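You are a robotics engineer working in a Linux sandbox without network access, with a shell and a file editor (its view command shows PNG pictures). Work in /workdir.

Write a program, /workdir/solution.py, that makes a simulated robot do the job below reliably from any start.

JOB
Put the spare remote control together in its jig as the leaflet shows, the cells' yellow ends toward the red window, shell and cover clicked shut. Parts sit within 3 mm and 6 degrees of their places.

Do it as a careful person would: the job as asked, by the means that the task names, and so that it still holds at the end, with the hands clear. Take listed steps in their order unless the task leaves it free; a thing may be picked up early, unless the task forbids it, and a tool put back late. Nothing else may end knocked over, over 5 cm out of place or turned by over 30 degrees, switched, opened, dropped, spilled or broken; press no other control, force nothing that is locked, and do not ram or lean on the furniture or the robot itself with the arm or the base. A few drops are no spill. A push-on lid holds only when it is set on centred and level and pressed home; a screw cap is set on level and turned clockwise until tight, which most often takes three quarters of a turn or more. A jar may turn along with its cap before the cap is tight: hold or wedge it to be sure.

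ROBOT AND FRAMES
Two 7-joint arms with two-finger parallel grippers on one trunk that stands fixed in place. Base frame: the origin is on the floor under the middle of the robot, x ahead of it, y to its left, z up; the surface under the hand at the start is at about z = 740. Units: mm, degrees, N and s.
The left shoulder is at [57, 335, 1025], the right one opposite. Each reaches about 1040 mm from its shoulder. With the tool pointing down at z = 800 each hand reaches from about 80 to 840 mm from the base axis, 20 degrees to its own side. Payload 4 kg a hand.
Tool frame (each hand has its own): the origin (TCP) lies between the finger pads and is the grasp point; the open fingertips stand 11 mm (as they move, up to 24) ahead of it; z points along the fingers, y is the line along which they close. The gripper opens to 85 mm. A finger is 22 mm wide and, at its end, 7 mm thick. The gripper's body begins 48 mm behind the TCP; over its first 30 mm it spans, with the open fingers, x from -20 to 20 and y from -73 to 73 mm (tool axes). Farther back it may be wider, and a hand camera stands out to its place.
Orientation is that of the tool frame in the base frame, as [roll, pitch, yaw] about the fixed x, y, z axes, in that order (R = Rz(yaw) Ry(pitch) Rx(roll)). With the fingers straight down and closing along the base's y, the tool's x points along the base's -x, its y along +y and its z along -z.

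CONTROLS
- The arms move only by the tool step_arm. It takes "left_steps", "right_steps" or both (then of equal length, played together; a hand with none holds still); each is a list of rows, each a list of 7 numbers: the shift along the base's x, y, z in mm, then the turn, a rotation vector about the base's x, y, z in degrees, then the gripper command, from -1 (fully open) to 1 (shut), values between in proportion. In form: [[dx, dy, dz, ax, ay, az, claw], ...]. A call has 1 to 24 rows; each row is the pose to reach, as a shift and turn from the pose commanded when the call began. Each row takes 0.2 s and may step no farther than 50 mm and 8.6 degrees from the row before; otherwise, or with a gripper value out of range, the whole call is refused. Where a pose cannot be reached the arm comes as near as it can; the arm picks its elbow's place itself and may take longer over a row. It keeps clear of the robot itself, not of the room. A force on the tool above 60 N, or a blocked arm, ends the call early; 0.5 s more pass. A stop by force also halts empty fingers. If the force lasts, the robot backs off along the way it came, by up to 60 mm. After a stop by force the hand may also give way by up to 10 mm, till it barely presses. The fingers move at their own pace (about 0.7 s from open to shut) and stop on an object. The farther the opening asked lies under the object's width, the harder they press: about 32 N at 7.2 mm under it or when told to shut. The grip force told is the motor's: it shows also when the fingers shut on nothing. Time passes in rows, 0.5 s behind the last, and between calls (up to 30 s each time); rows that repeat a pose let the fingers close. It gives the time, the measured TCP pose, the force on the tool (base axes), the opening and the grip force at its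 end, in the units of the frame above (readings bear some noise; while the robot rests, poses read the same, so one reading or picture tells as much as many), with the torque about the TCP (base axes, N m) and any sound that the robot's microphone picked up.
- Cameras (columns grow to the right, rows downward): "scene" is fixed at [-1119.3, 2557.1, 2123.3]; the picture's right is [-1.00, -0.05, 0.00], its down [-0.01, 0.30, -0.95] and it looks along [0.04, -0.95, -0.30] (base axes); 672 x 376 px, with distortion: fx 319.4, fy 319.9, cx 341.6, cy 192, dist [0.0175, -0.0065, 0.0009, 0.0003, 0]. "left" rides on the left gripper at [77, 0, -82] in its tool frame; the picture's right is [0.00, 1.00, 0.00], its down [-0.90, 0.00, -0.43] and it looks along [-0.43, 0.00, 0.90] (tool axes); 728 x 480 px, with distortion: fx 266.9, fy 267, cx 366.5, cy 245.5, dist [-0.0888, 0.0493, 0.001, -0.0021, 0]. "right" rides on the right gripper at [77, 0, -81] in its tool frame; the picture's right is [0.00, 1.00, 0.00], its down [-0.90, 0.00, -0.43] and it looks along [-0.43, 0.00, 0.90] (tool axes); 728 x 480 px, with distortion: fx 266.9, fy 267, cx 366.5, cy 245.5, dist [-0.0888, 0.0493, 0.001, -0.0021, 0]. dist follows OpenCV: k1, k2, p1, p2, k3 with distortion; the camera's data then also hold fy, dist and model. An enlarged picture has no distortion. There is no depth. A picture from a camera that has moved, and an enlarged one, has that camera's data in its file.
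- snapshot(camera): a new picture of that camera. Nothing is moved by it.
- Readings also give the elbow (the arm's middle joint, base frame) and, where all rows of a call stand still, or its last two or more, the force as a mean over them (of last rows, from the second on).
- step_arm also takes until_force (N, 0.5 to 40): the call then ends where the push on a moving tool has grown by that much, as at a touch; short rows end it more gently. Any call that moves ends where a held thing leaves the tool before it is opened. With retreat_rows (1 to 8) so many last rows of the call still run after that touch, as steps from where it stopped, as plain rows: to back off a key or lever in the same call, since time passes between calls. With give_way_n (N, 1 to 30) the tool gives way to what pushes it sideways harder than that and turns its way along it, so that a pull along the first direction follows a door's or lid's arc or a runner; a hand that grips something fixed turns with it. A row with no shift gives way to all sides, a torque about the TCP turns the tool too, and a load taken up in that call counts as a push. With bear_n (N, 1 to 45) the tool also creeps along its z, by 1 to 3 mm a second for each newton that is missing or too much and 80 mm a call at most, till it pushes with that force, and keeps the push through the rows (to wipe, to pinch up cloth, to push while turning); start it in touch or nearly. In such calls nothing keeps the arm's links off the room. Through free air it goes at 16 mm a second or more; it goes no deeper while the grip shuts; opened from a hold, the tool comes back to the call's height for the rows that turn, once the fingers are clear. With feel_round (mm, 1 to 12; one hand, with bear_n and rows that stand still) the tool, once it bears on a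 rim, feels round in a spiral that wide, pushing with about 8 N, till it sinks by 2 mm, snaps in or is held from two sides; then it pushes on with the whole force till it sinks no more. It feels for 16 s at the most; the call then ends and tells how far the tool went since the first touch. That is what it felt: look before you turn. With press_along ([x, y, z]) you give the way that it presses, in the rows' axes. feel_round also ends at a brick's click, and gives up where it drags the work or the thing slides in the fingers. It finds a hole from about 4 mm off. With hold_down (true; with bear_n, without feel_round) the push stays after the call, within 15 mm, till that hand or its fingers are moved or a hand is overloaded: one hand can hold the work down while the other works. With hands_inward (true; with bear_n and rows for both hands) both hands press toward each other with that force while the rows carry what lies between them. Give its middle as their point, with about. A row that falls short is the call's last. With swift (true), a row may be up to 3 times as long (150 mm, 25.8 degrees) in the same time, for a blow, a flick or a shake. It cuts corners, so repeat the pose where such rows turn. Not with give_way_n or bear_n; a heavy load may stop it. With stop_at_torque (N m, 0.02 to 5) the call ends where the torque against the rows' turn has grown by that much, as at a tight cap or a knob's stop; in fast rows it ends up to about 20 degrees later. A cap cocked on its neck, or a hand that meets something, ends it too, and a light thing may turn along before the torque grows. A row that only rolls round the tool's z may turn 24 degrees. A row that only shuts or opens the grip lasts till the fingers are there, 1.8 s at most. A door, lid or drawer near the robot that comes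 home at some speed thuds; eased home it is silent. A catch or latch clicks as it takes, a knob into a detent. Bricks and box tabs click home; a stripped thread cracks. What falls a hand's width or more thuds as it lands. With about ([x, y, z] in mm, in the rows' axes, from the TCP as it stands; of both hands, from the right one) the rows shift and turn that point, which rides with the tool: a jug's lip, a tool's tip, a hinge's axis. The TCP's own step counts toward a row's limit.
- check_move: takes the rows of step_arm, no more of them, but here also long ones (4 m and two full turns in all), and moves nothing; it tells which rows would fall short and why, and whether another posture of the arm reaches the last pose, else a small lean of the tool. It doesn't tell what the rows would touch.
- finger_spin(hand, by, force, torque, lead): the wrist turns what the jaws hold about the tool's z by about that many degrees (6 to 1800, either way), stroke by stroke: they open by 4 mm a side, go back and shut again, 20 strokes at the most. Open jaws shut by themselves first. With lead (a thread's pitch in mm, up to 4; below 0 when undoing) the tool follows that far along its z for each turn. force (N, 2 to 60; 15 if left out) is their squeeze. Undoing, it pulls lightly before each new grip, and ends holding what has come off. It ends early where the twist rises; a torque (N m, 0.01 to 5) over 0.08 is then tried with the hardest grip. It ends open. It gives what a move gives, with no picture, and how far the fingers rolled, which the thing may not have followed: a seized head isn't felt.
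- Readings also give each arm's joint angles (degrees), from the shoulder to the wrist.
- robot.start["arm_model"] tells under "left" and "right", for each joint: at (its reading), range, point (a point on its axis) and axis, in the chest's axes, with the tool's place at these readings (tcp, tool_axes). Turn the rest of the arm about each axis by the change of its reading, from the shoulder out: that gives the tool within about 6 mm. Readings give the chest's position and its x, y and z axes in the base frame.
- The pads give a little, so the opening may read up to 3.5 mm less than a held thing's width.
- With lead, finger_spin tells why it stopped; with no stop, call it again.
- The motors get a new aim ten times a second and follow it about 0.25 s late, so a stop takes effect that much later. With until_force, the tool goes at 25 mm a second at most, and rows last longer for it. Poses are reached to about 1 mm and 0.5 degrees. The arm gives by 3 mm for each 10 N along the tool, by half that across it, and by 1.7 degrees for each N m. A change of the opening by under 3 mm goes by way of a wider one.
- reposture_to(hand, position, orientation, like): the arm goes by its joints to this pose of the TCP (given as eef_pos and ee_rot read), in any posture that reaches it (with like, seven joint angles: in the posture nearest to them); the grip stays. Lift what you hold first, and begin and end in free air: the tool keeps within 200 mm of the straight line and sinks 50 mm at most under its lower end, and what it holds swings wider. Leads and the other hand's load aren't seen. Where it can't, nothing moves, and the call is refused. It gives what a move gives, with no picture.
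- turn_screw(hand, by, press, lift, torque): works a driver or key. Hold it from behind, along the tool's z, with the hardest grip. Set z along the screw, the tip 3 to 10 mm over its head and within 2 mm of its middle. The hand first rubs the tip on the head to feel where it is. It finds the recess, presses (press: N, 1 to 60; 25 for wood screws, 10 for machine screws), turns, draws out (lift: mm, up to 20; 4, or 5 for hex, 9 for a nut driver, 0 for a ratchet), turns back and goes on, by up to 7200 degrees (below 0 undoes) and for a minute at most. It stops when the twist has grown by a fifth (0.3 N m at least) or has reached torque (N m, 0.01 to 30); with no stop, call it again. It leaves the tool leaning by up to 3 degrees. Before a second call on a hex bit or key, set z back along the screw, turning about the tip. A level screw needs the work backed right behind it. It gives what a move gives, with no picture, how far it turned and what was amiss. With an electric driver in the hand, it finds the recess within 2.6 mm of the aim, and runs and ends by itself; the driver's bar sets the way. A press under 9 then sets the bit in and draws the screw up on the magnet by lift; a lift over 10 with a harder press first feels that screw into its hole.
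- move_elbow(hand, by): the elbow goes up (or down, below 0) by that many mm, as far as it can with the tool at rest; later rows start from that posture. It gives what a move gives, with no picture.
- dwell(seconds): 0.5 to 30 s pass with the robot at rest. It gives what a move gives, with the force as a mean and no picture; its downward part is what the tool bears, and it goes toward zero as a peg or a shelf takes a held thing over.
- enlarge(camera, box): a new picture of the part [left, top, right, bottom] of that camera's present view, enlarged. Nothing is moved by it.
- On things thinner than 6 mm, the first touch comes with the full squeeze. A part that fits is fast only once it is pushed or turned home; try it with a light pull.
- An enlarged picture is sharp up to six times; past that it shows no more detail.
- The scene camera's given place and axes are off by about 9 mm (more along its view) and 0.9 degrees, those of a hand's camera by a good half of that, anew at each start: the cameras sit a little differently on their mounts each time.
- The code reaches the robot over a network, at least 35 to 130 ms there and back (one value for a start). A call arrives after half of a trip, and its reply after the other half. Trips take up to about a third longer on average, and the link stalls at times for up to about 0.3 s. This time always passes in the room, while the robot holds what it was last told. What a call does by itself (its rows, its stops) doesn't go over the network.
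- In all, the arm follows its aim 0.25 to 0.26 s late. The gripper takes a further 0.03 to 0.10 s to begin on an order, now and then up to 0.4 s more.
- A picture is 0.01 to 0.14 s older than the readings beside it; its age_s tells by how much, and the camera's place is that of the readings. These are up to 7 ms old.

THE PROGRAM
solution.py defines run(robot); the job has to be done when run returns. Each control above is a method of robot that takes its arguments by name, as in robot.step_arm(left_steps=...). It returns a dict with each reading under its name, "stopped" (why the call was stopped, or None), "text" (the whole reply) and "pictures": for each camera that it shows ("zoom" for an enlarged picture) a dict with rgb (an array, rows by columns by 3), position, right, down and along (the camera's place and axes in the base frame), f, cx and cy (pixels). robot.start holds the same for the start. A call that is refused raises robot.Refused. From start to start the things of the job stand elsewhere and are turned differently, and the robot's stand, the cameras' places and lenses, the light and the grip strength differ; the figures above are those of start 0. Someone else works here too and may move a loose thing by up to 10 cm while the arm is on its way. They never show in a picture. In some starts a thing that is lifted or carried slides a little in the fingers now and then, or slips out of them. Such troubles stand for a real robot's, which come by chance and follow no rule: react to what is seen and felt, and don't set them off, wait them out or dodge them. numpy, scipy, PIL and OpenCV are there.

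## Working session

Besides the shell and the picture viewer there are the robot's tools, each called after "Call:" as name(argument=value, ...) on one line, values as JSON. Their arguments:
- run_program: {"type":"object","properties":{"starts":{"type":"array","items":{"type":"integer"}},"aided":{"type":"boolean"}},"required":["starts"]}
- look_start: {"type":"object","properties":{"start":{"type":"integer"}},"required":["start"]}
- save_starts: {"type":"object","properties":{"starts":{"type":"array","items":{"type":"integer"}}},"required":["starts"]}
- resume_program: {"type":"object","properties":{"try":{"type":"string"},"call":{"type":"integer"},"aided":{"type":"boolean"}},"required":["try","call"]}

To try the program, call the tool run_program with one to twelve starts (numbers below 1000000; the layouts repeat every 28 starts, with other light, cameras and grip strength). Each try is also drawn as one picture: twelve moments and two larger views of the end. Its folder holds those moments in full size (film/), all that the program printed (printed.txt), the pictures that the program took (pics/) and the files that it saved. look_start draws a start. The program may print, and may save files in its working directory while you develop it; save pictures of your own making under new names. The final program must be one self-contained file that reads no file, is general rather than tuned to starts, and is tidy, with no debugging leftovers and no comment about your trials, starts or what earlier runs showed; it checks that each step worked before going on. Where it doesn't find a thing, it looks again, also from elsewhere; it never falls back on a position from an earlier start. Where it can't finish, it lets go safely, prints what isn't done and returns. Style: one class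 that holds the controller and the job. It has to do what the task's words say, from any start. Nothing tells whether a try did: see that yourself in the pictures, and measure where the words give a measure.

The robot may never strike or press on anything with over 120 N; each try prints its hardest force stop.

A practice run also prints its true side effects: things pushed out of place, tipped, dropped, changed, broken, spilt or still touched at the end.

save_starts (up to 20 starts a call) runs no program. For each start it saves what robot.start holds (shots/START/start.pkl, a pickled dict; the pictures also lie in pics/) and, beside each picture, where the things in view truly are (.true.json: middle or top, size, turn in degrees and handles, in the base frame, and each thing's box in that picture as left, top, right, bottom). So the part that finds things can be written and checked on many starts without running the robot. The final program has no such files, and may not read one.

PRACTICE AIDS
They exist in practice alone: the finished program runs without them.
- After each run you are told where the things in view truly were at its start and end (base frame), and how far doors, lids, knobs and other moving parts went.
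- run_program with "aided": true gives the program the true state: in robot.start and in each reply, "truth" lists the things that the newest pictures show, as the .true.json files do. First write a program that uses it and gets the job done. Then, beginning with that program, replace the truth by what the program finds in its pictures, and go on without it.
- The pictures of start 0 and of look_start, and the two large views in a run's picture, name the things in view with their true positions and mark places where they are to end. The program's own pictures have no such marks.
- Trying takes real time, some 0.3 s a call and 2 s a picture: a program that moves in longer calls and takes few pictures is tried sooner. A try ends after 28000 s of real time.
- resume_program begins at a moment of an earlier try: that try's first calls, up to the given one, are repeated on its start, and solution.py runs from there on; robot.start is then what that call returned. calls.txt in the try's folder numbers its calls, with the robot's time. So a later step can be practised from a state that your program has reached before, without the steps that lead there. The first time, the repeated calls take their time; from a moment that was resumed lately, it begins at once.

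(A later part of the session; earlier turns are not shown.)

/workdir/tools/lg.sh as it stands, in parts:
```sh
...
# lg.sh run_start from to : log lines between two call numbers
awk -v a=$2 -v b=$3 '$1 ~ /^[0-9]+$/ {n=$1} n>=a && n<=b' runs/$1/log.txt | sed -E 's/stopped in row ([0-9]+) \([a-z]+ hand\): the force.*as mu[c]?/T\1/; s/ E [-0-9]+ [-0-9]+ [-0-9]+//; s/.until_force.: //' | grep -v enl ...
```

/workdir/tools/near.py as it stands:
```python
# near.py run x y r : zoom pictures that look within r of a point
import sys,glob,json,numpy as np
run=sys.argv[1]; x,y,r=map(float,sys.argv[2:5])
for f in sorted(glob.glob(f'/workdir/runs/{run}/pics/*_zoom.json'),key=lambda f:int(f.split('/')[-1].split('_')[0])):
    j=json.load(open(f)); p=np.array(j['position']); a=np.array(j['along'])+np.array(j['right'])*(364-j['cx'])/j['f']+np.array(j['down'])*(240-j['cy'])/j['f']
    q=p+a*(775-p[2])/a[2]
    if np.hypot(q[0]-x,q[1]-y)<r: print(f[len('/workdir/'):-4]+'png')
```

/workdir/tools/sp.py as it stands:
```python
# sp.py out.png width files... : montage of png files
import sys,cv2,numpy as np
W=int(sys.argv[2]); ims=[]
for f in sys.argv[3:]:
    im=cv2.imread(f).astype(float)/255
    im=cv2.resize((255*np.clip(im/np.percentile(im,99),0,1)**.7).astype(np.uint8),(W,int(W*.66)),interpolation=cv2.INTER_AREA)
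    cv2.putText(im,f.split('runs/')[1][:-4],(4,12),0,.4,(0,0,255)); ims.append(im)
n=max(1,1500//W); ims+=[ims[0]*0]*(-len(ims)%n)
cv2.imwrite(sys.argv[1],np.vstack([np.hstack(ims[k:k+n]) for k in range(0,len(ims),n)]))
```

View /workdir/tmp/v.png

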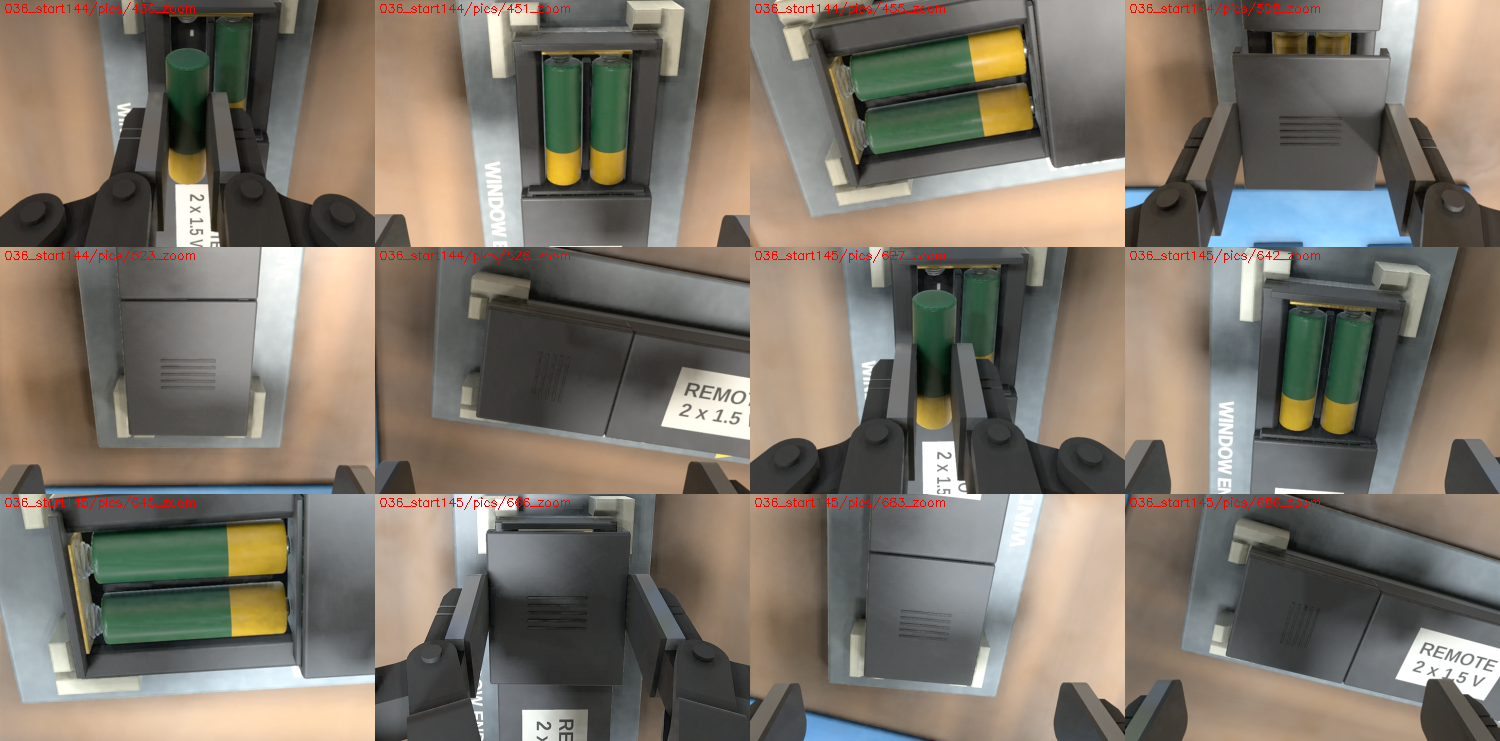

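```bash
cd /workdir; A=$(python3 tools/near.py 036_start141 581 134 25 | head -24); B=$(python3 tools/near.py 036_start145 680 84 25 | head -24); python3 tools/sp.py tmp/v.png 250 $A $B
```

```text
(no output)
```

View /workdir/tmp/v.png

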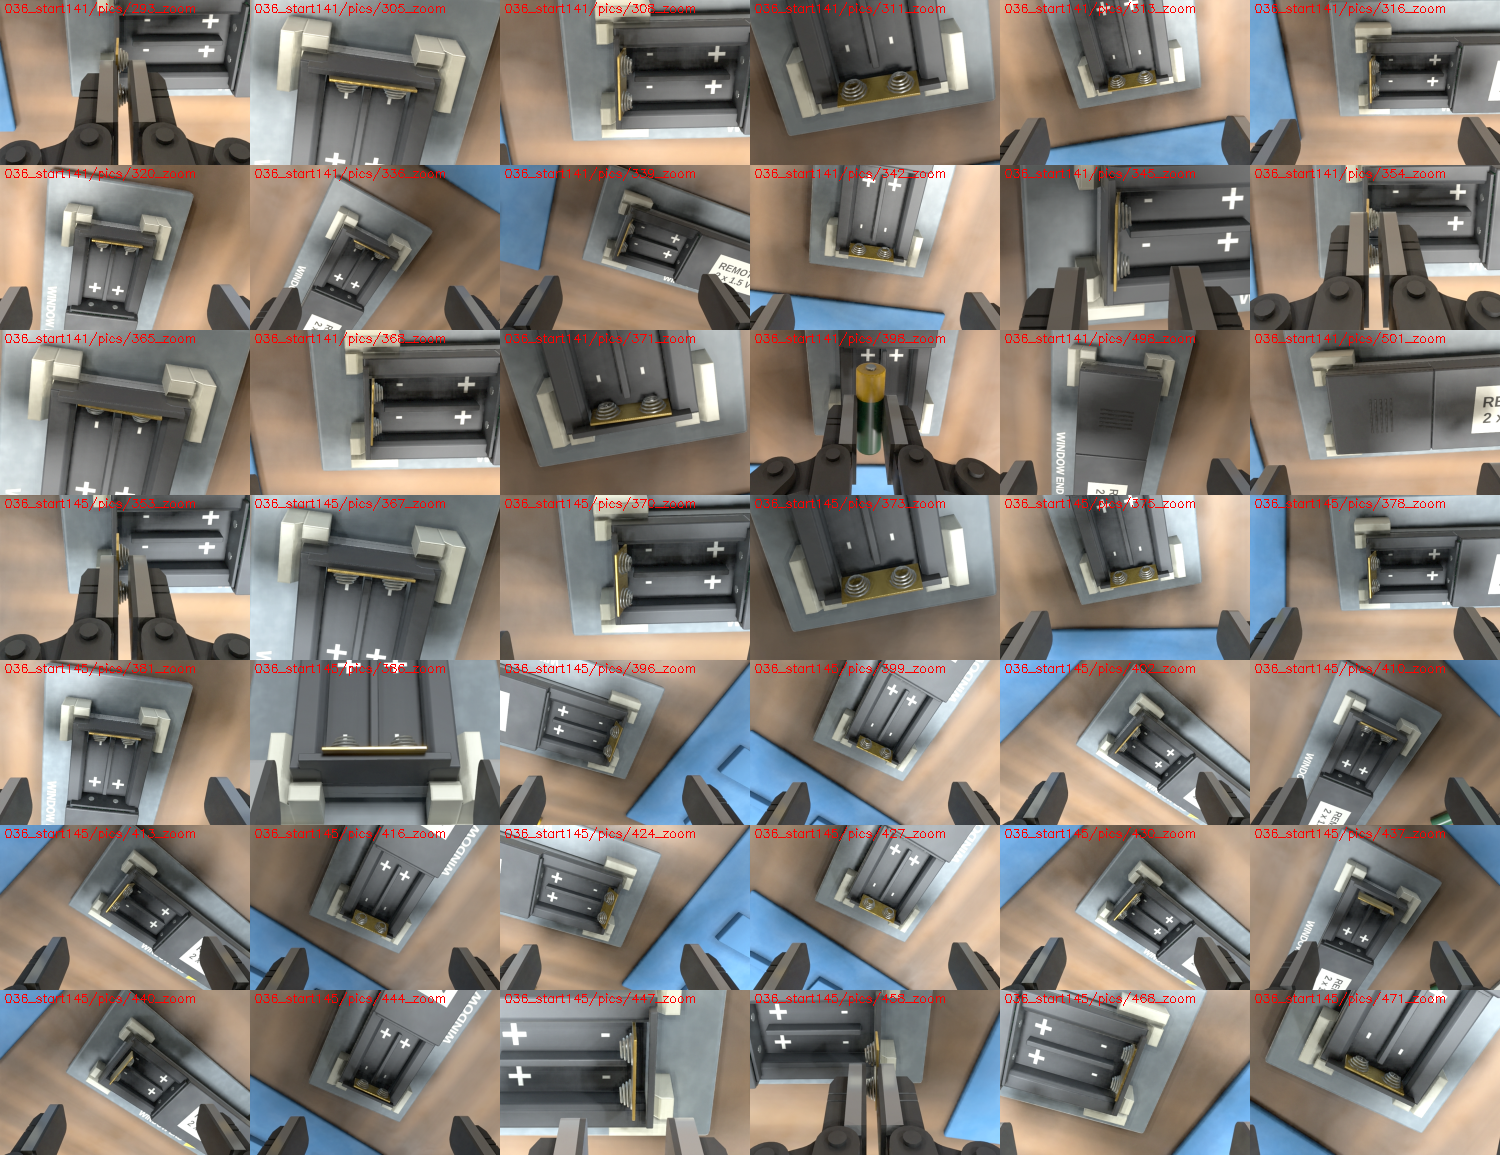

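```bash
cd /workdir; for r in runs/02[3-9]_* runs/030_*; do [ -f $r/log.txt ] || continue; grep -vE "## miss|enlarge" $r/log.txt | awk -v r=$r '/## down spring/{c++; if(c%2==0||1){d=$0; p=prev; pp=prev2}} /## set spring/{print r; print "   " pp; print "   " p; print "   " d; print "   " after; print "   " $0} {if(prev ~ /## down spring/) after=$0; if($0 !~ /^##/){prev2=prevs; prevs=$0}; prev=$0; if($0 ~ /## down spring/){p=prevs; pp=prev2}}' | sed -E 's/ J [-0-9 ]+E [-0-9 ]+//; s/stopped in row ([0-9]+).*/T\1/; s/.until_force.: //' | cut -c1-130; done | head -190
```

```text
runs/025_start38
   418 t896 step l 7 P 683.7 184.7 805.7 R -178.8 0.5 -0.2 g 5.2 F -0 -2 0{3} 
   419 t896 step l 1 P 683.7 184.7 805.7 R -178.9 0.5 -0.2 g 5.2 F -0 -2 -1{4} 
   ## down spring [0 0] 8.3 [-0.5 1.1 8.6 0.0 1.1 -0.1]
   420 t898 step l 4 P 684.0 186.0 806.5 R -178.9 0.5 -0.2 g 10.8 F -1 -1 -0
   ## set spring [-0.2 0.3 -2.1 -0.1 -0.6 0.0] 0.78 truth [0.9 2.0 0.4 -0.1 0.0]
runs/025_start40
   399 t824 step l 7 P 682.5 184.5 806.9 R -179.8 -3.7 -0.5 g 5.8 F 1 -2 -0{3} 
   400 t825 step l 1 P 682.4 184.5 807.4 R -179.7 -3.7 -0.5 g 5.8 F -0 -3 -1{4} 
   ## down spring [0 0] 8.3 [-0.6 -0.3 7.8 -0.1 0.3 -0.1]
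   401 t827 step l 4 P 683.3 185.8 808.2 R -179.4 -3.7 -0.5 g 11.8 F 1 -0 -0
   ## set spring [0.2 -0.2 -0.8 -0.4 -0.5 -1.3] 0.83 truth [0.6 1.9 0.4 0.9 0.0]
runs/025_start41
   526 t1237 step l 7 P 579.8 35.3 811.6 R 179.5 -0.9 179.8 g 5.3 F -0 -0 2{3} 
   527 t1238 step l 1 P 580.1 36.0 811.3 R 179.6 -1.3 179.8 g 5.3 F 0 -0 2{4} 
   ## down spring [0 0] 8.3 [-1.3 -0.3 8.6 -0.9 0.4 -0.1]
   528 t1239 step l 4 P 580.1 35.8 810.5 R 179.6 -1.3 179.8 g 12.1 F 1 0 0
   ## set spring [0.3 0.9 2.4 -0.3 0.7 -0.1] 0.54 truth [0.3 6.9 -2.6 -89.9 90.0]
runs/025_start42
   609 t1307 step r 7 P 629.1 35.4 817.5 R -179.8 11.1 -179.9 g 5.7 F 0 -1 0{3} 
   610 t1307 step r 1 P 629.1 35.4 817.7 R -179.9 11.2 -179.9 g 5.7 F -0 -1 -2{4} 
   ## down spring [0 0] 8.3 [-1.0 0.6 8.1 0.2 0.3 0.2]
   611 t1309 step r 4 P 629.1 35.4 817.7 R -179.9 11.2 -179.9 g 12.2 F -0 -1 -0
   ## set spring [-0.8 0.4 0.4 -0.1 -0.1 -0.2] 0.59 truth [1.0 6.3 -3.6 89.8 91.0]
runs/028_start44
   668 t1545 step l 7 P 581.0 185.5 805.1 R 179.7 0.4 0.0 g 5.1 F 1 -1 -0{3} T7
   669 t1546 step l 1 P 581.1 185.6 804.6 R 179.6 0.4 -0.1 g 5.1 F 0 -2 1{4} 
   ## down spring [0 0] 8.3 [0.4 0.4 8.1 -0.3 -0.3 -0.0]
   670 t1548 step l 4 P 580.9 186.4 804.5 R 179.6 0.4 -0.1 g 10.8 F 1 0 1
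   ## set spring [-0.2 -0.9 0.7 0.2 -2.1 0.0] 0.63 truth [1.3 0.6 0.4 0.0 0.0]
runs/028_start44
   668 t1545 step l 7 P 581.0 185.5 805.1 R 179.7 0.4 0.0 g 5.1 F 1 -1 -0{3} T7
   669 t1546 step l 1 P 581.1 185.6 804.6 R 179.6 0.4 -0.1 g 5.1 F 0 -2 1{4} 
   ## down spring [0 0] 8.3 [0.4 0.4 8.1 -0.3 -0.3 -0.0]
   670 t1548 step l 4 P 580.9 186.4 804.5 R 179.6 0.4 -0.1 g 10.8 F 1 0 1
   ## set spring [-0.1 -1.1 -0.2 -0.0 0.4 -0.0] 0.34 truth [1.3 0.6 0.4 0.0 0.0]
runs/028_start45
   474 t1015 step r 7 P 581.6 185.7 806.2 R -178.9 10.9 -180.0 g 5.3 F 1 -1 0{3} 
   475 t1016 step r 1 P 581.5 185.6 807.2 R -178.9 10.8 -179.9 g 5.3 F 0 -1 -0{4} 
   ## down spring [0 0] 8.3 [-0.4 0.8 8.6 0.6 -1.2 -0.1]
   476 t1017 step r 4 P 581.6 185.7 807.4 R -178.9 10.8 -179.9 g 11.8 F -0 -1 0
   ## set spring [-0.2 -0.0 -0.2 -0.5 -1.1 -0.3] 0.71 truth [1.1 1.0 0.4 -0.1 0.0]
runs/028_start46
   481 t1053 step r 7 P 632.5 85.2 806.0 R 179.8 6.3 -179.8 g 5.0 F -0 -1 -0{3} T7
   482 t1054 step r 1 P 632.5 85.2 806.1 R 179.8 6.4 -179.8 g 5.0 F -0 -0 1{4} 
   ## down spring [0 0] 8.3 [-0.3 1.5 8.2 1.2 0.2 0.1]
   483 t1055 step r 4 P 631.6 85.0 805.9 R 179.8 6.4 -179.8 g 10.7 F 0 0 -1
   ## set spring [0.5 -1.2 1.2 -0.1 -1.9 -0.3] 0.37 truth [1.6 0.8 0.4 0.1 0.0]
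runs/028_start46
   481 t1053 step r 7 P 632.5 85.2 806.0 R 179.8 6.3 -179.8 g 5.0 F -0 -1 -0{3} T7
   482 t1054 step r 1 P 632.5 85.2 806.1 R 179.8 6.4 -179.8 g 5.0 F -0 -0 1{4} 
   ## down spring [0 0] 8.3 [-0.3 1.5 8.2 1.2 0.2 0.1]
   483 t1055 step r 4 P 631.6 85.0 805.9 R 179.8 6.4 -179.8 g 10.7 F 0 0 -1
   ## set spring [0.3 -0.6 0.8 1.2 -1.9 -1.7] 0.36 truth [0.6 0.8 0.4 1.1 0.0]
runs/030_start47
   537 t1448 step l 7 P 682.5 134.8 804.8 R -179.1 1.3 -0.1 g 5.4 F -0 -1 0{3} 
   538 t1448 step l 1 P 682.4 134.8 804.7 R -179.1 1.3 -0.1 g 5.4 F 0 -1 0{4} 
   ## down spring [0 0] 8.3 [-1.7 0.7 8.0 -1.2 0.9 -0.2]
   539 t1450 step l 4 P 682.4 136.0 804.7 R -179.1 1.3 -0.1 g 10.6 F 0 0 -0
   ## set spring [-0.8 0.3 -2.1 0.2 0.0 0.6] 0.62 truth [-0.8 -1.2 0.4 0.2 0.0]
runs/030_start48
   333 t803 step r 7 P 682.4 35.2 806.7 R 179.9 4.6 -179.8 g 5.1 F -1 -1 0{3} 
   334 t804 step r 1 P 682.4 35.2 806.7 R 179.9 4.6 -179.8 g 5.1 F 1 -3 -1{4} 
   ## down spring [0 0] 8.3 [-0.8 0.7 8.4 -0.1 0.0 0.1]
   335 t806 step r 4 P 681.5 36.4 806.9 R 179.9 4.6 -179.8 g 12.0 F -1 1 -0
   ## set spring [-1.0 0.0 0.3 0.0 1.0 -0.0] 0.61 truth [0.2 -0.6 0.4 -0.8 0.0]
runs/030_start49
   384 t964 step l 7 P 732.1 135.3 807.0 R -179.8 -5.0 -0.3 g 5.3 F 1 -1 -0{3} 
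   385 t965 step l 1 P 732.2 135.4 805.6 R -179.8 -5.0 -0.3 g 5.3 F -0 -1 0{4} 
   ## down spring [0 0] 8.3 [-1.2 1.0 8.1 0.2 0.2 -0.2]
   386 t967 step l 4 P 732.3 135.7 805.5 R -179.8 -5.0 -0.3 g 10.7 F -0 1 -1
   ## set spring [-0.4 -0.3 -0.1 0.1 1.3 -0.1] 0.41 truth [1.6 -0.7 0.4 -0.1 0.0]
runs/030_start50
   279 t736 step r 7 P 632.8 85.2 806.0 R -180.0 5.4 180.0 g 5.5 F -0 0 0{3} 
   280 t737 step r 1 P 632.8 85.3 806.0 R -180.0 5.4 180.0 g 5.5 F -0 1 1{4} 
   ## down spring [0 0] 8.3 [-1.4 0.0 8.5 0.3 -0.0 0.3]
   281 t739 step r 4 P 632.8 85.4 806.0 R -180.0 5.4 179.5 g 12.0 F -0 0 0
   ## set spring [-0.6 -0.1 0.5 -1.1 -1.0 0.4] 0.36 truth [1.5 -1.1 0.4 -1.2 0.0]
runs/030_start52
   334 t789 step r 7 P 582.1 135.3 805.5 R 180.0 6.8 -179.9 g 5.2 F 0 -2 1{3} 
   335 t790 step r 1 P 582.1 135.3 805.5 R 180.0 6.8 -179.9 g 5.2 F 0 -2 -0{4} 
   ## down spring [0 0] 8.3 [-1.3 1.3 8.5 1.4 -0.1 0.0]
   336 t792 step r 4 P 582.2 136.2 804.8 R 180.0 6.8 -179.9 g 10.8 F 0 0 -0
   ## set spring [-0.4 -0.3 0.5 -0.1 1.8 0.1] 0.50 truth [0.2 0.1 0.4 -0.1 0.0]
runs/030_start67
   275 t670 step l 7 P 680.6 135.0 804.4 R -179.7 0.1 -0.3 g 4.9 F -0 -1 0{3} 
   276 t671 step l 1 P 680.7 135.0 804.4 R -179.7 0.1 -0.3 g 4.9 F -1 -1 0{4} 
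   ## down spring [0 0] 8.3 [-0.5 0.4 8.1 0.4 0.3 -0.1]
   277 t673 step l 4 P 681.0 135.9 804.1 R -179.8 0.0 -0.3 g 10.6 F 0 -1 0
   ## set spring [0.3 0.3 0.8 0.4 -0.8 -0.9] 0.38 truth [-1.0 0.9 0.4 2.9 0.0]
runs/030_start70
   316 t758 step r 7 P 628.2 35.6 808.9 R -179.3 -5.0 -179.9 g 5.4 F 0 -1 -0{3} 
   317 t759 step r 3 P 627.6 35.7 806.6 R -179.2 -5.0 -179.9 g 5.4 F 0 -2 1{4} 
   ## down spring [0 0] 8.3 [-0.4 -0.0 6.1 -0.0 -0.8 0.1]
   318 t761 step r 4 P 627.8 35.8 805.5 R -179.7 -4.9 -179.9 g 11.0 F -0 0 -1
   ## set spring [0.5 -0.8 -0.5 0.7 -2.1 0.3] 0.52 truth [0.9 0.9 0.4 -0.9 0.0]
```

```bash
cd /workdir; python3 tools/sp.py tmp/v.png 750 runs/036_start141/pics/{311,371,308,368}_zoom.png runs/036_start145/pics/{373,471}_zoom.png
```

```text
(no output)
```

View /workdir/tmp/v.png

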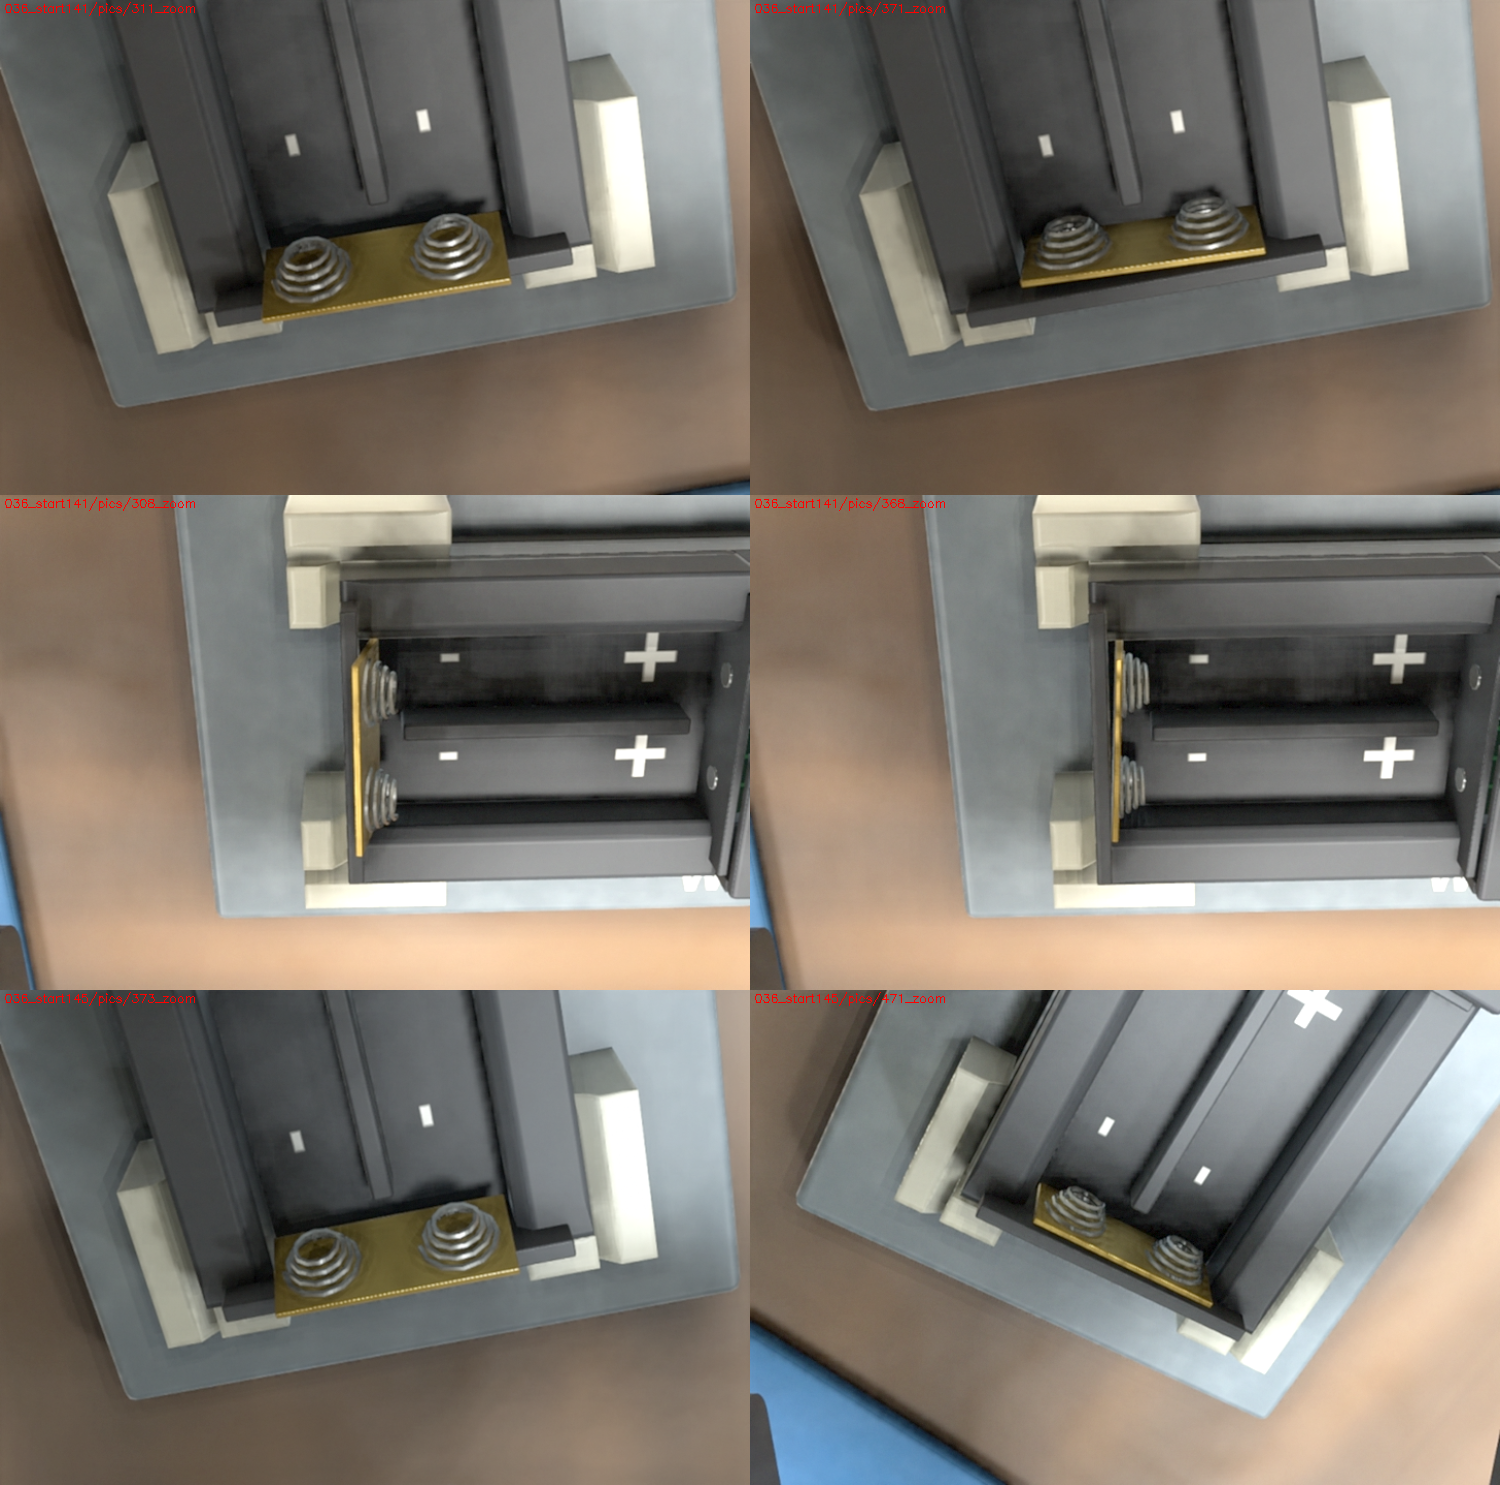

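```bash
cd /workdir; python3 - <<'E'
import glob,re
for f in sorted(glob.glob('runs/02[3-9]*/notes.txt')+glob.glob('runs/030*/notes.txt')):
    for l in open(f):
        m=re.match(r'(\d+) held ([a-z ]+) \[(.*?)\] ([\d.]+) \[(.*?)\] ([\d.]+) ([\d.]+)',l)
        if m:
            z=float(m[5].split()[2])
            if (float(m[6])>max(.65,float(m[4])+.02) and z<-1.5) or m[2]=='spring': print(f.split('/')[1],l.strip())
E
grep -hE "(grip|located|plan) spring" runs/02[5-9]*/notes.txt runs/030*/notes.txt | cut -c1-100
```

```text
025_start37 507 held spring [-0.4 0.8 0.0 -0.3 -0.1 -0.1] 0.80 [-0.4 0.7 0.4 -0.0 -0.4 -0.4] 0.90 5.1
025_start38 259 held back shell [-0.3 0.7 -0.3 2.6 1.4 0.3] 0.73 [0.5 0.1 -1.8 1.8 1.1 0.2] 0.91 2.6
025_start38 382 held spring [0.0 -0.1 -0.0 -0.1 0.0 -0.0] 0.65 [0.0 -0.2 -0.1 -0.3 0.1 -0.1] 0.70 5.4
025_start38 386 held spring [-0.0 0.1 0.0 -0.1 -0.0 -0.1] 0.60 [0.0 -1.5 -0.2 0.7 -0.1 -0.2] 0.56 5.4
025_start38 408 held spring [-0.1 -0.4 0.0 -0.2 -0.0 0.0] 0.76 [-0.1 -0.4 0.1 -0.5 -0.1 0.1] 0.76 5.2
025_start38 411 held spring [-0.1 -0.4 0.0 0.5 -0.0 0.0] 0.71 [-0.2 -0.3 0.1 0.4 0.0 0.1] 0.71 5.2
025_start39 306 held window [0.0 0.8 -1.6 -0.2 -0.4 0.0] 0.34 [1.0 0.5 -1.8 -2.2 3.5 0.1] 0.94 31.6
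025_start40 321 held back shell [-0.1 0.1 -0.0 -1.4 -0.1 0.8] 0.49 [1.2 -0.3 -3.1 -1.2 2.2 0.5] 0.86 2.4
025_start40 388 held spring [-0.5 0.1 0.0 0.3 -0.0 0.1] 0.55 [-0.5 -0.6 -1.7 0.8 -0.1 0.2] 0.55 5.8
025_start40 392 held spring [0.1 -0.1 -0.0 -0.0 0.0 -0.1] 0.67 [-0.7 -0.7 -2.0 1.0 0.0 0.3] 0.69 5.8
025_start41 381 held spring [-0.2 0.3 0.0 -0.0 -0.1 -0.1] 0.68 [-0.0 1.5 -2.1 -0.7 0.1 0.4] 0.57 5.1
025_start41 519 held spring [0.1 0.5 0.0 -0.7 0.0 0.1] 0.58 [0.1 0.6 -0.2 -0.6 0.1 0.3] 0.58 5.6
025_start41 521 held spring [-0.4 0.2 0.0 -0.9 -0.0 -0.1] 0.59 [0.2 0.6 -6.0 0.1 0.0 0.2] 0.65 5.3
025_start42 596 held spring [0.2 0.0 -0.0 0.0 -0.0 0.1] 0.48 [0.3 -0.1 -6.2 0.1 0.1 0.6] 0.57 5.7
025_start42 602 held spring [0.2 0.6 0.0 -0.6 0.0 -0.0] 0.52 [0.1 1.6 -10.7 -1.2 0.4 -0.1] 0.67 5.7
025_start42 763 held first cell [1.2 -0.4 0.0 -0.0 1.2 0.2] 0.58 [0.5 -0.2 -3.0 0.1 9.6 0.9] 0.83 13.7
025_start42 865 held first cell [-1.0 -0.2 -0.0 0.0 2.0 0.1] 0.61 [2.9 -0.3 -4.8 -0.0 -0.2 -0.0] 0.82 13.8
025_start42 1044 held first cell [-0.1 -0.4 -0.0 -0.0 3.2 0.1] 0.85 [2.1 -0.6 -2.8 -0.0 1.3 -0.2] 0.88 13.7
028_start44 326 held back shell [-0.1 -0.4 -0.1 -4.9 -0.0 0.3] 0.54 [0.3 1.5 -5.1 3.0 2.0 0.7] 0.84 2.6
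028_start44 330 held back shell [-0.1 0.0 -0.0 -4.8 0.0 0.9] 0.45 [0.3 1.6 -8.3 2.2 4.1 0.9] 0.89 2.8
028_start44 420 held spring [0.0 -0.0 -0.3 -0.0 0.6 -0.0] 0.69 [3.8 -0.0 -0.7 0.0 2.0 -0.0] 0.89 31.0
028_start44 422 held spring [0.0 0.0 -0.7 0.2 0.5 0.0] 0.71 [2.7 0.0 -0.6 0.2 3.0 0.0] 0.82 31.0
028_start44 449 held spring [-0.0 -0.6 -0.6 0.1 -0.7 0.0] 0.55 [-1.0 -0.4 -1.0 0.2 -4.3 0.1] 0.73 31.0
028_start44 454 held spring [-0.0 -0.7 -0.7 0.2 -0.9 0.1] 0.59 [-2.7 -0.3 -1.6 0.2 -7.0 0.1] 0.73 31.0
028_start44 478 held spring [0.2 -0.2 0.0 0.2 0.1 0.0] 0.63 [0.2 -0.3 -0.1 0.4 0.3 0.1] 0.60 5.1
028_start44 481 held spring [0.1 -0.1 0.0 0.1 0.0 0.2] 0.44 [0.1 -0.0 -0.0 0.7 0.1 0.4] 0.56 5.1
028_start44 526 held spring [-0.0 0.1 0.2 0.1 -0.0 0.1] 0.67 [-0.7 0.5 0.2 0.2 -0.0 0.8] 0.76 13.4
028_start44 529 held spring [-0.0 0.0 0.2 0.0 0.0 0.0] 0.62 [-1.0 0.7 0.4 0.1 0.0 0.9] 0.76 13.4
028_start44 551 held spring [-0.0 0.0 0.1 -0.0 -0.8 -0.0] 0.70 [-0.5 0.0 -0.7 -0.0 -3.2 -0.0] 0.66 30.8
028_start44 553 held spring [-0.0 0.0 0.1 -0.1 -1.0 -0.1] 0.66 [-0.4 -0.0 -0.6 -0.1 -3.5 -0.1] 0.66 30.8
028_start44 575 held spring [-0.0 0.0 -0.5 0.1 0.6 -0.1] 0.66 [-1.0 0.0 0.2 0.2 3.0 -0.1] 0.66 31.1
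028_start44 577 held spring [-0.0 0.0 -0.6 0.2 1.2 -0.1] 0.75 [-0.4 0.0 -0.3 0.3 1.0 -0.1] 0.75 31.1
028_start44 602 held spring [-0.0 -0.0 -0.1 -0.1 1.1 0.0] 0.56 [-0.9 -0.0 -0.0 -0.2 4.3 0.0] 0.67 30.7
028_start44 607 held spring [0.0 -0.0 -0.2 -0.2 0.0 0.0] 0.50 [1.9 0.4 -0.8 -0.2 3.3 0.1] 0.62 30.7
028_start44 631 held spring [0.0 -0.5 0.0 0.2 0.0 0.1] 0.48 [0.2 -0.5 -0.1 0.6 0.3 0.1] 0.61 5.0
028_start44 658 held spring [0.3 -0.2 0.0 0.1 0.1 0.1] 0.60 [0.3 -0.2 -0.0 0.2 0.2 0.1] 0.58 5.1
028_start44 661 held spring [0.1 -0.1 0.0 0.1 0.1 0.1] 0.53 [0.2 -0.0 0.0 0.5 0.1 0.4] 0.58 5.1
028_start45 465 held spring [-0.1 0.0 0.0 -0.1 -0.0 -0.0] 0.28 [-0.2 -0.1 -2.7 -0.3 -0.0 -0.3] 0.27 5.7
028_start45 469 held spring [-0.5 -0.1 0.0 -0.0 -0.1 -0.1] 0.46 [-0.5 -0.3 0.2 -0.1 -0.1 -0.4] 0.46 5.7
028_start46 470 held spring [-0.2 1.1 0.0 -1.1 -0.0 -0.0] 0.38 [-0.6 0.7 1.0 0.4 0.0 -0.6] 0.50 5.1
028_start46 474 held spring [0.2 0.1 0.0 -0.2 0.0 -0.0] 0.35 [0.2 2.3 -2.4 -2.6 0.4 -0.3] 0.36 5.0
030_start47 284 held back shell [-0.7 -0.0 -0.0 -0.0 3.3 0.1] 0.20 [3.3 -0.2 -10.7 -0.1 -13.0 0.1] 0.94 52.0
030_start47 286 held back shell [-5.3 -0.2 -0.1 0.0 -2.2 0.1] 0.22 [4.3 -0.3 -11.1 -0.2 -12.4 -0.0] 0.90 52.0
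030_start47 349 held spring [0.0 0.5 0.0 -0.4 0.0 -0.0] 0.35 [0.1 1.6 -1.3 -1.2 0.4 -0.1] 0.43 5.1
030_start47 353 held spring [-0.1 0.0 0.0 0.0 -0.0 -0.1] 0.38 [0.0 -0.8 -1.2 0.6 -0.2 -0.4] 0.39 5.1
030_start47 410 held spring [0.0 0.0 -0.0 -0.2 -0.5 -0.1] 0.67 [0.5 -0.0 0.0 -0.1 -2.4 -0.0] 0.67 30.8
030_start47 500 held spring [0.0 0.0 0.4 0.1 -0.6 0.0] 0.67 [0.3 0.0 0.2 0.2 -2.7 0.0] 0.63 31.1
030_start47 504 held spring [-0.0 -0.1 0.2 0.1 -0.3 0.0] 0.55 [-0.5 -0.0 -0.0 0.2 -0.7 0.1] 0.55 31.1
030_start47 526 held spring [-0.2 -0.4 0.0 0.3 0.0 0.1] 0.49 [-0.2 -1.3 -2.0 1.0 -0.1 0.4] 0.56 5.4
030_start47 529 held spring [-0.2 -0.3 0.0 0.2 -0.0 0.2] 0.48 [-0.4 -2.5 -4.4 1.4 -0.1 0.4] 0.55 5.4
030_start47 570 held first cell [0.6 0.0 0.0 -0.0 0.9 0.0] 0.75 [2.1 -0.1 -1.9 -0.0 0.1 0.3] 0.85 13.7
030_start48 151 held board [-1.1 0.2 -0.0 0.0 -4.2 0.0] 0.71 [-0.7 0.3 -5.3 0.1 0.4 0.1] 0.92 12.0
030_start48 325 held spring [0.0 -0.3 -0.0 0.4 -0.0 0.0] 0.34 [0.9 0.3 -5.9 -0.3 -0.7 0.0] 0.38 5.6
030_start48 329 held spring [-0.0 -0.6 -0.0 0.3 -0.1 0.0] 0.46 [-0.0 0.8 -2.3 -0.1 -0.2 0.1] 0.50 5.1
030_start49 191 held window [-0.1 0.6 -0.0 -0.2 -0.0 0.0] 0.64 [-0.1 -1.4 -2.4 -2.1 0.0 0.1] 0.73 5.0
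030_start49 193 held window [-0.2 -0.0 0.0 1.0 -0.0 0.0] 0.75 [-0.5 -0.9 -1.9 -1.6 -0.0 0.5] 0.91 5.0
030_start49 345 held spring [-0.3 -1.0 -0.0 0.6 -0.0 -0.1] 0.86 [-0.3 -0.8 -0.4 1.2 -0.0 -0.2] 0.89 5.1
030_start49 348 held spring [-0.2 -0.5 -0.0 0.4 0.0 -0.1] 0.32 [-0.4 1.3 -4.6 -0.8 -0.1 -0.2] 0.55 5.1
030_start49 375 held spring [-0.1 -0.0 0.0 0.0 -0.0 0.1] 0.54 [-0.3 -0.8 -2.1 0.6 -0.0 0.3] 0.65 5.3
030_start49 378 held spring [-0.1 -0.1 0.0 0.1 0.0 0.1] 0.46 [-0.0 0.1 0.7 -0.3 0.2 0.2] 0.50 5.3
030_start49 443 held first cell [1.0 0.2 0.0 0.0 1.5 -0.2] 0.82 [2.8 -0.0 -1.6 0.0 0.4 -0.1] 0.93 13.3
030_start50 271 held spring [-0.4 0.5 0.0 -0.3 -0.0 -0.1] 0.75 [-0.4 0.2 0.4 -0.2 -0.1 -0.3] 0.69 5.5
030_start50 275 held spring [-0.1 0.2 0.0 -0.1 -0.0 0.1] 0.43 [-0.6 0.2 -0.1 -0.2 0.1 -0.2] 0.43 5.5
030_start50 398 held cover [-0.1 -0.1 -0.0 -2.2 -0.0 -0.6] 0.58 [0.1 0.1 -1.6 -3.2 0.0 0.0] 0.99 60.3
030_start52 325 held spring [-0.2 0.5 0.0 -0.1 -0.0 -0.0] 0.71 [-0.2 1.2 -1.4 -1.4 -0.0 -0.2] 0.67 5.2
030_start52 327 held spring [-0.1 0.2 0.0 -0.2 -0.1 -0.1] 0.48 [-0.3 1.4 -2.1 -1.3 -0.2 -0.5] 0.55 5.2
030_start67 264 held spring [0.1 -0.5 0.0 0.2 0.1 -0.3] 0.58 [0.1 -0.4 0.1 0.2 0.3 -0.7] 0.60 5.4
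030_start67 268 held spring [-0.3 -0.6 0.0 0.3 0.0 0.1] 0.21 [0.2 -0.4 -0.0 0.5 0.4 -0.6] 0.51 4.9
030_start67 305 held first cell [-0.4 0.5 -0.0 -0.0 0.1 -0.3] 0.73 [-0.3 1.3 -2.0 0.0 0.2 -0.6] 0.91 50.1
030_start70 305 held spring [-0.1 -0.5 -0.0 0.2 -0.0 -0.0] 0.69 [-0.1 0.6 -2.7 -0.3 -0.1 -0.1] 0.70 5.4
030_start70 309 held spring [-0.1 -0.8 -0.0 0.3 0.0 -0.0] 0.60 [-0.1 0.3 -2.5 -0.1 -0.0 0.0] 0.80 5.4
498 plan spring right 0.0 4.9 20.9 True 0.0
505 grip spring [-0.6 0.5 -0.3 0.0 -0.1 0.1] 5.1
370 plan spring left 20.0 4.9 20.9 False 3.8
380 grip spring [-0.1 -0.6 0.1 0.1 -0.0 0.0] 5.4
399 plan spring left 0.0 4.9 20.9 True 0.0
406 grip spring [1.1 -0.5 -0.5 -0.1 -0.0 -0.1] 5.2
374 plan spring left 5.0 4.9 20.9 True 0.3
386 grip spring [-0.3 0.1 -0.1 0.2 -0.2 -0.0] 5.8
372 plan spring left 0.0 4.9 20.9 True 0.0
379 grip spring [-0.2 0.1 0.3 -0.0 -0.2 -0.0] 5.7
440 plan spring left 80.0 31.0 47.0 False 1.5
507 plan spring left 0.0 4.9 20.9 True 0.0
517 grip spring [0.0 -0.2 -0.1 -0.1 0.3 0.1] 5.6
568 plan spring right 10.0 4.9 20.9 False 1.0
574 grip spring [-0.3 0.2 0.0 -0.1 -0.1 -0.2] 5.2
586 plan spring right 10.0 4.9 20.9 True 1.2
594 grip spring [0.8 0.1 -0.9 -0.0 0.2 0.0] 5.7
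390 located spring [0.5 -0.3 4.6 -0.9 0.0]
390 plan spring right 5.8 5.4 21.4 False 0.2
410 located spring [0.7 0.1 -0.5 -35.0 90.0]
410 plan spring right 45.0 31.0 47.0 False 0.4
418 grip spring [-0.3 0.3 0.7 -0.0 -0.1 -0.1] 31.0
437 located spring [0.6 -0.1 -0.4 42.2 90.0]
437 plan spring right 55.0 31.0 47.0 False 1.3
447 grip spring [0.3 -0.4 0.2 -0.1 -0.1 0.2] 31.0
469 located spring [0.0 0.5 -0.2 0.1 0.0]
469 plan spring left 0.0 5.4 21.4 True 0.0
476 grip spring [0.2 -0.5 0.1 -0.1 0.1 0.1] 5.1
501 located spring [0.1 -0.2 0.5 -131.1 90.0]
515 located spring [-0.1 0.6 0.4 -136.7 90.0]
515 plan spring left 0.0 13.5 19.5 False 0.0
524 grip spring [-0.1 0.5 -0.4 0.1 0.2 -0.0] 13.4
542 located spring [0.3 0.9 -0.4 -19.1 90.0]
542 plan spring left 0.0 31.0 47.0 False 0.0
549 grip spring [0.1 0.4 -0.3 0.0 -0.2 0.1] 30.8
566 located spring [0.2 0.4 -0.4 55.9 90.0]
566 plan spring left 0.0 31.0 47.0 False 0.0
573 grip spring [-0.5 0.5 0.4 0.1 -0.2 0.0] 31.1
590 located spring [-0.3 0.1 -0.4 45.2 90.0]
590 plan spring right 55.0 31.0 47.0 False 1.3
600 grip spring [-0.5 -0.2 0.5 -0.2 0.1 0.1] 30.7
621 located spring [-0.8 0.2 -0.2 -0.4 0.0]
621 plan spring left 0.0 5.4 21.4 True 0.0
629 grip spring [0.4 -0.3 0.1 -0.1 0.1 0.2] 5.0
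650 located spring [-0.1 0.6 -0.2 -0.5 0.0]
650 plan spring left 0.0 5.4 21.4 True 0.0
656 grip spring [0.1 0.2 0.2 -0.3 0.0 -0.2] 5.1
455 located spring [-0.2 -0.9 0.7 1.3 17.0]
455 plan spring right 10.0 5.4 21.4 True 1.1
463 grip spring [0.2 0.4 -0.3 -0.0 -0.2 -0.0] 5.7
460 located spring [0.0 0.3 -0.3 -0.3 0.0]
460 plan spring right 5.0 5.4 21.4 True 0.2
468 grip spring [-0.4 -0.1 -0.3 0.0 0.0 0.1] 5.1
340 located spring [-0.7 -0.5 -0.2 0.3 0.0]
340 plan spring right 20.0 5.4 21.4 True 2.8
347 grip spring [0.2 -0.1 -0.2 0.3 0.1 0.0] 5.1
399 located spring [0.2 0.3 -0.4 143.2 90.0]
399 plan spring left 55.0 31.0 47.0 False 1.2
408 grip spring [0.4 0.1 -0.5 -0.0 0.2 0.1] 30.8
488 located spring [0.3 -0.1 -0.5 -91.3 90.0]
488 plan spring left 55.0 31.0 47.0 False 1.2
498 grip spring [-0.3 -0.2 0.3 -0.1 0.1 -0.0] 31.1
517 located spring [0.0 -0.1 -0.3 1.5 0.0]
517 plan spring left 0.0 5.4 21.4 True 0.0
524 grip spring [0.5 0.6 -0.1 0.1 0.1 0.0] 5.4
316 located spring [-1.8 -1.1 1.2 -0.3 0.0]
316 plan spring right 18.2 5.4 21.4 True 0.7
323 grip spring [0.2 -0.1 -0.7 -0.2 -0.0 -0.0] 5.6
336 located spring [-0.5 1.1 -0.2 0.1 0.0]
336 plan spring right 0.0 5.4 21.4 False 0.0
343 grip spring [-0.7 -0.0 0.5 -0.2 0.1 0.0] 5.1
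360 located spring [-0.5 -0.8 -0.3 -0.0 0.0]
360 plan spring left 5.0 5.4 21.4 True 0.2
373 grip spring [-0.4 0.2 0.0 -0.1 -0.1 -0.1] 5.3
261 located spring [0.1 -0.1 -0.2 1.3 0.0]
261 plan spring right 5.0 5.4 21.4 True 0.2
269 grip spring [-0.8 -0.1 0.1 -0.1 0.0 -0.0] 5.5
315 located spring [0.1 -0.2 -0.2 -0.4 0.0]
315 plan spring right 5.0 5.4 15.4 True 0.2
323 grip spring [0.4 -0.5 0.5 0.1 -0.2 -0.1] 5.2
251 located spring [-0.4 0.3 -0.3 0.1 0.0]
251 plan spring left 0.0 5.4 11.4 True 0.0
262 grip spring [-0.3 -0.4 0.4 -0.2 -0.2 -0.1] 5.4
297 located spring [0.0 -0.8 -0.2 -0.4 0.0]
297 plan spring right 5.0 5.4 21.4 True 2.2
303 grip spring [1.0 0.2 -0.4 -0.1 0.1 0.0] 5.4
```

```bash
cd /workdir; A=$(python3 tools/near.py 036_start142 630 57 45); echo $A | wc -w; python3 tools/sp.py tmp/v.png 250 $(echo $A | tr ' ' '\n' | tail -48)
```

```text
60
```

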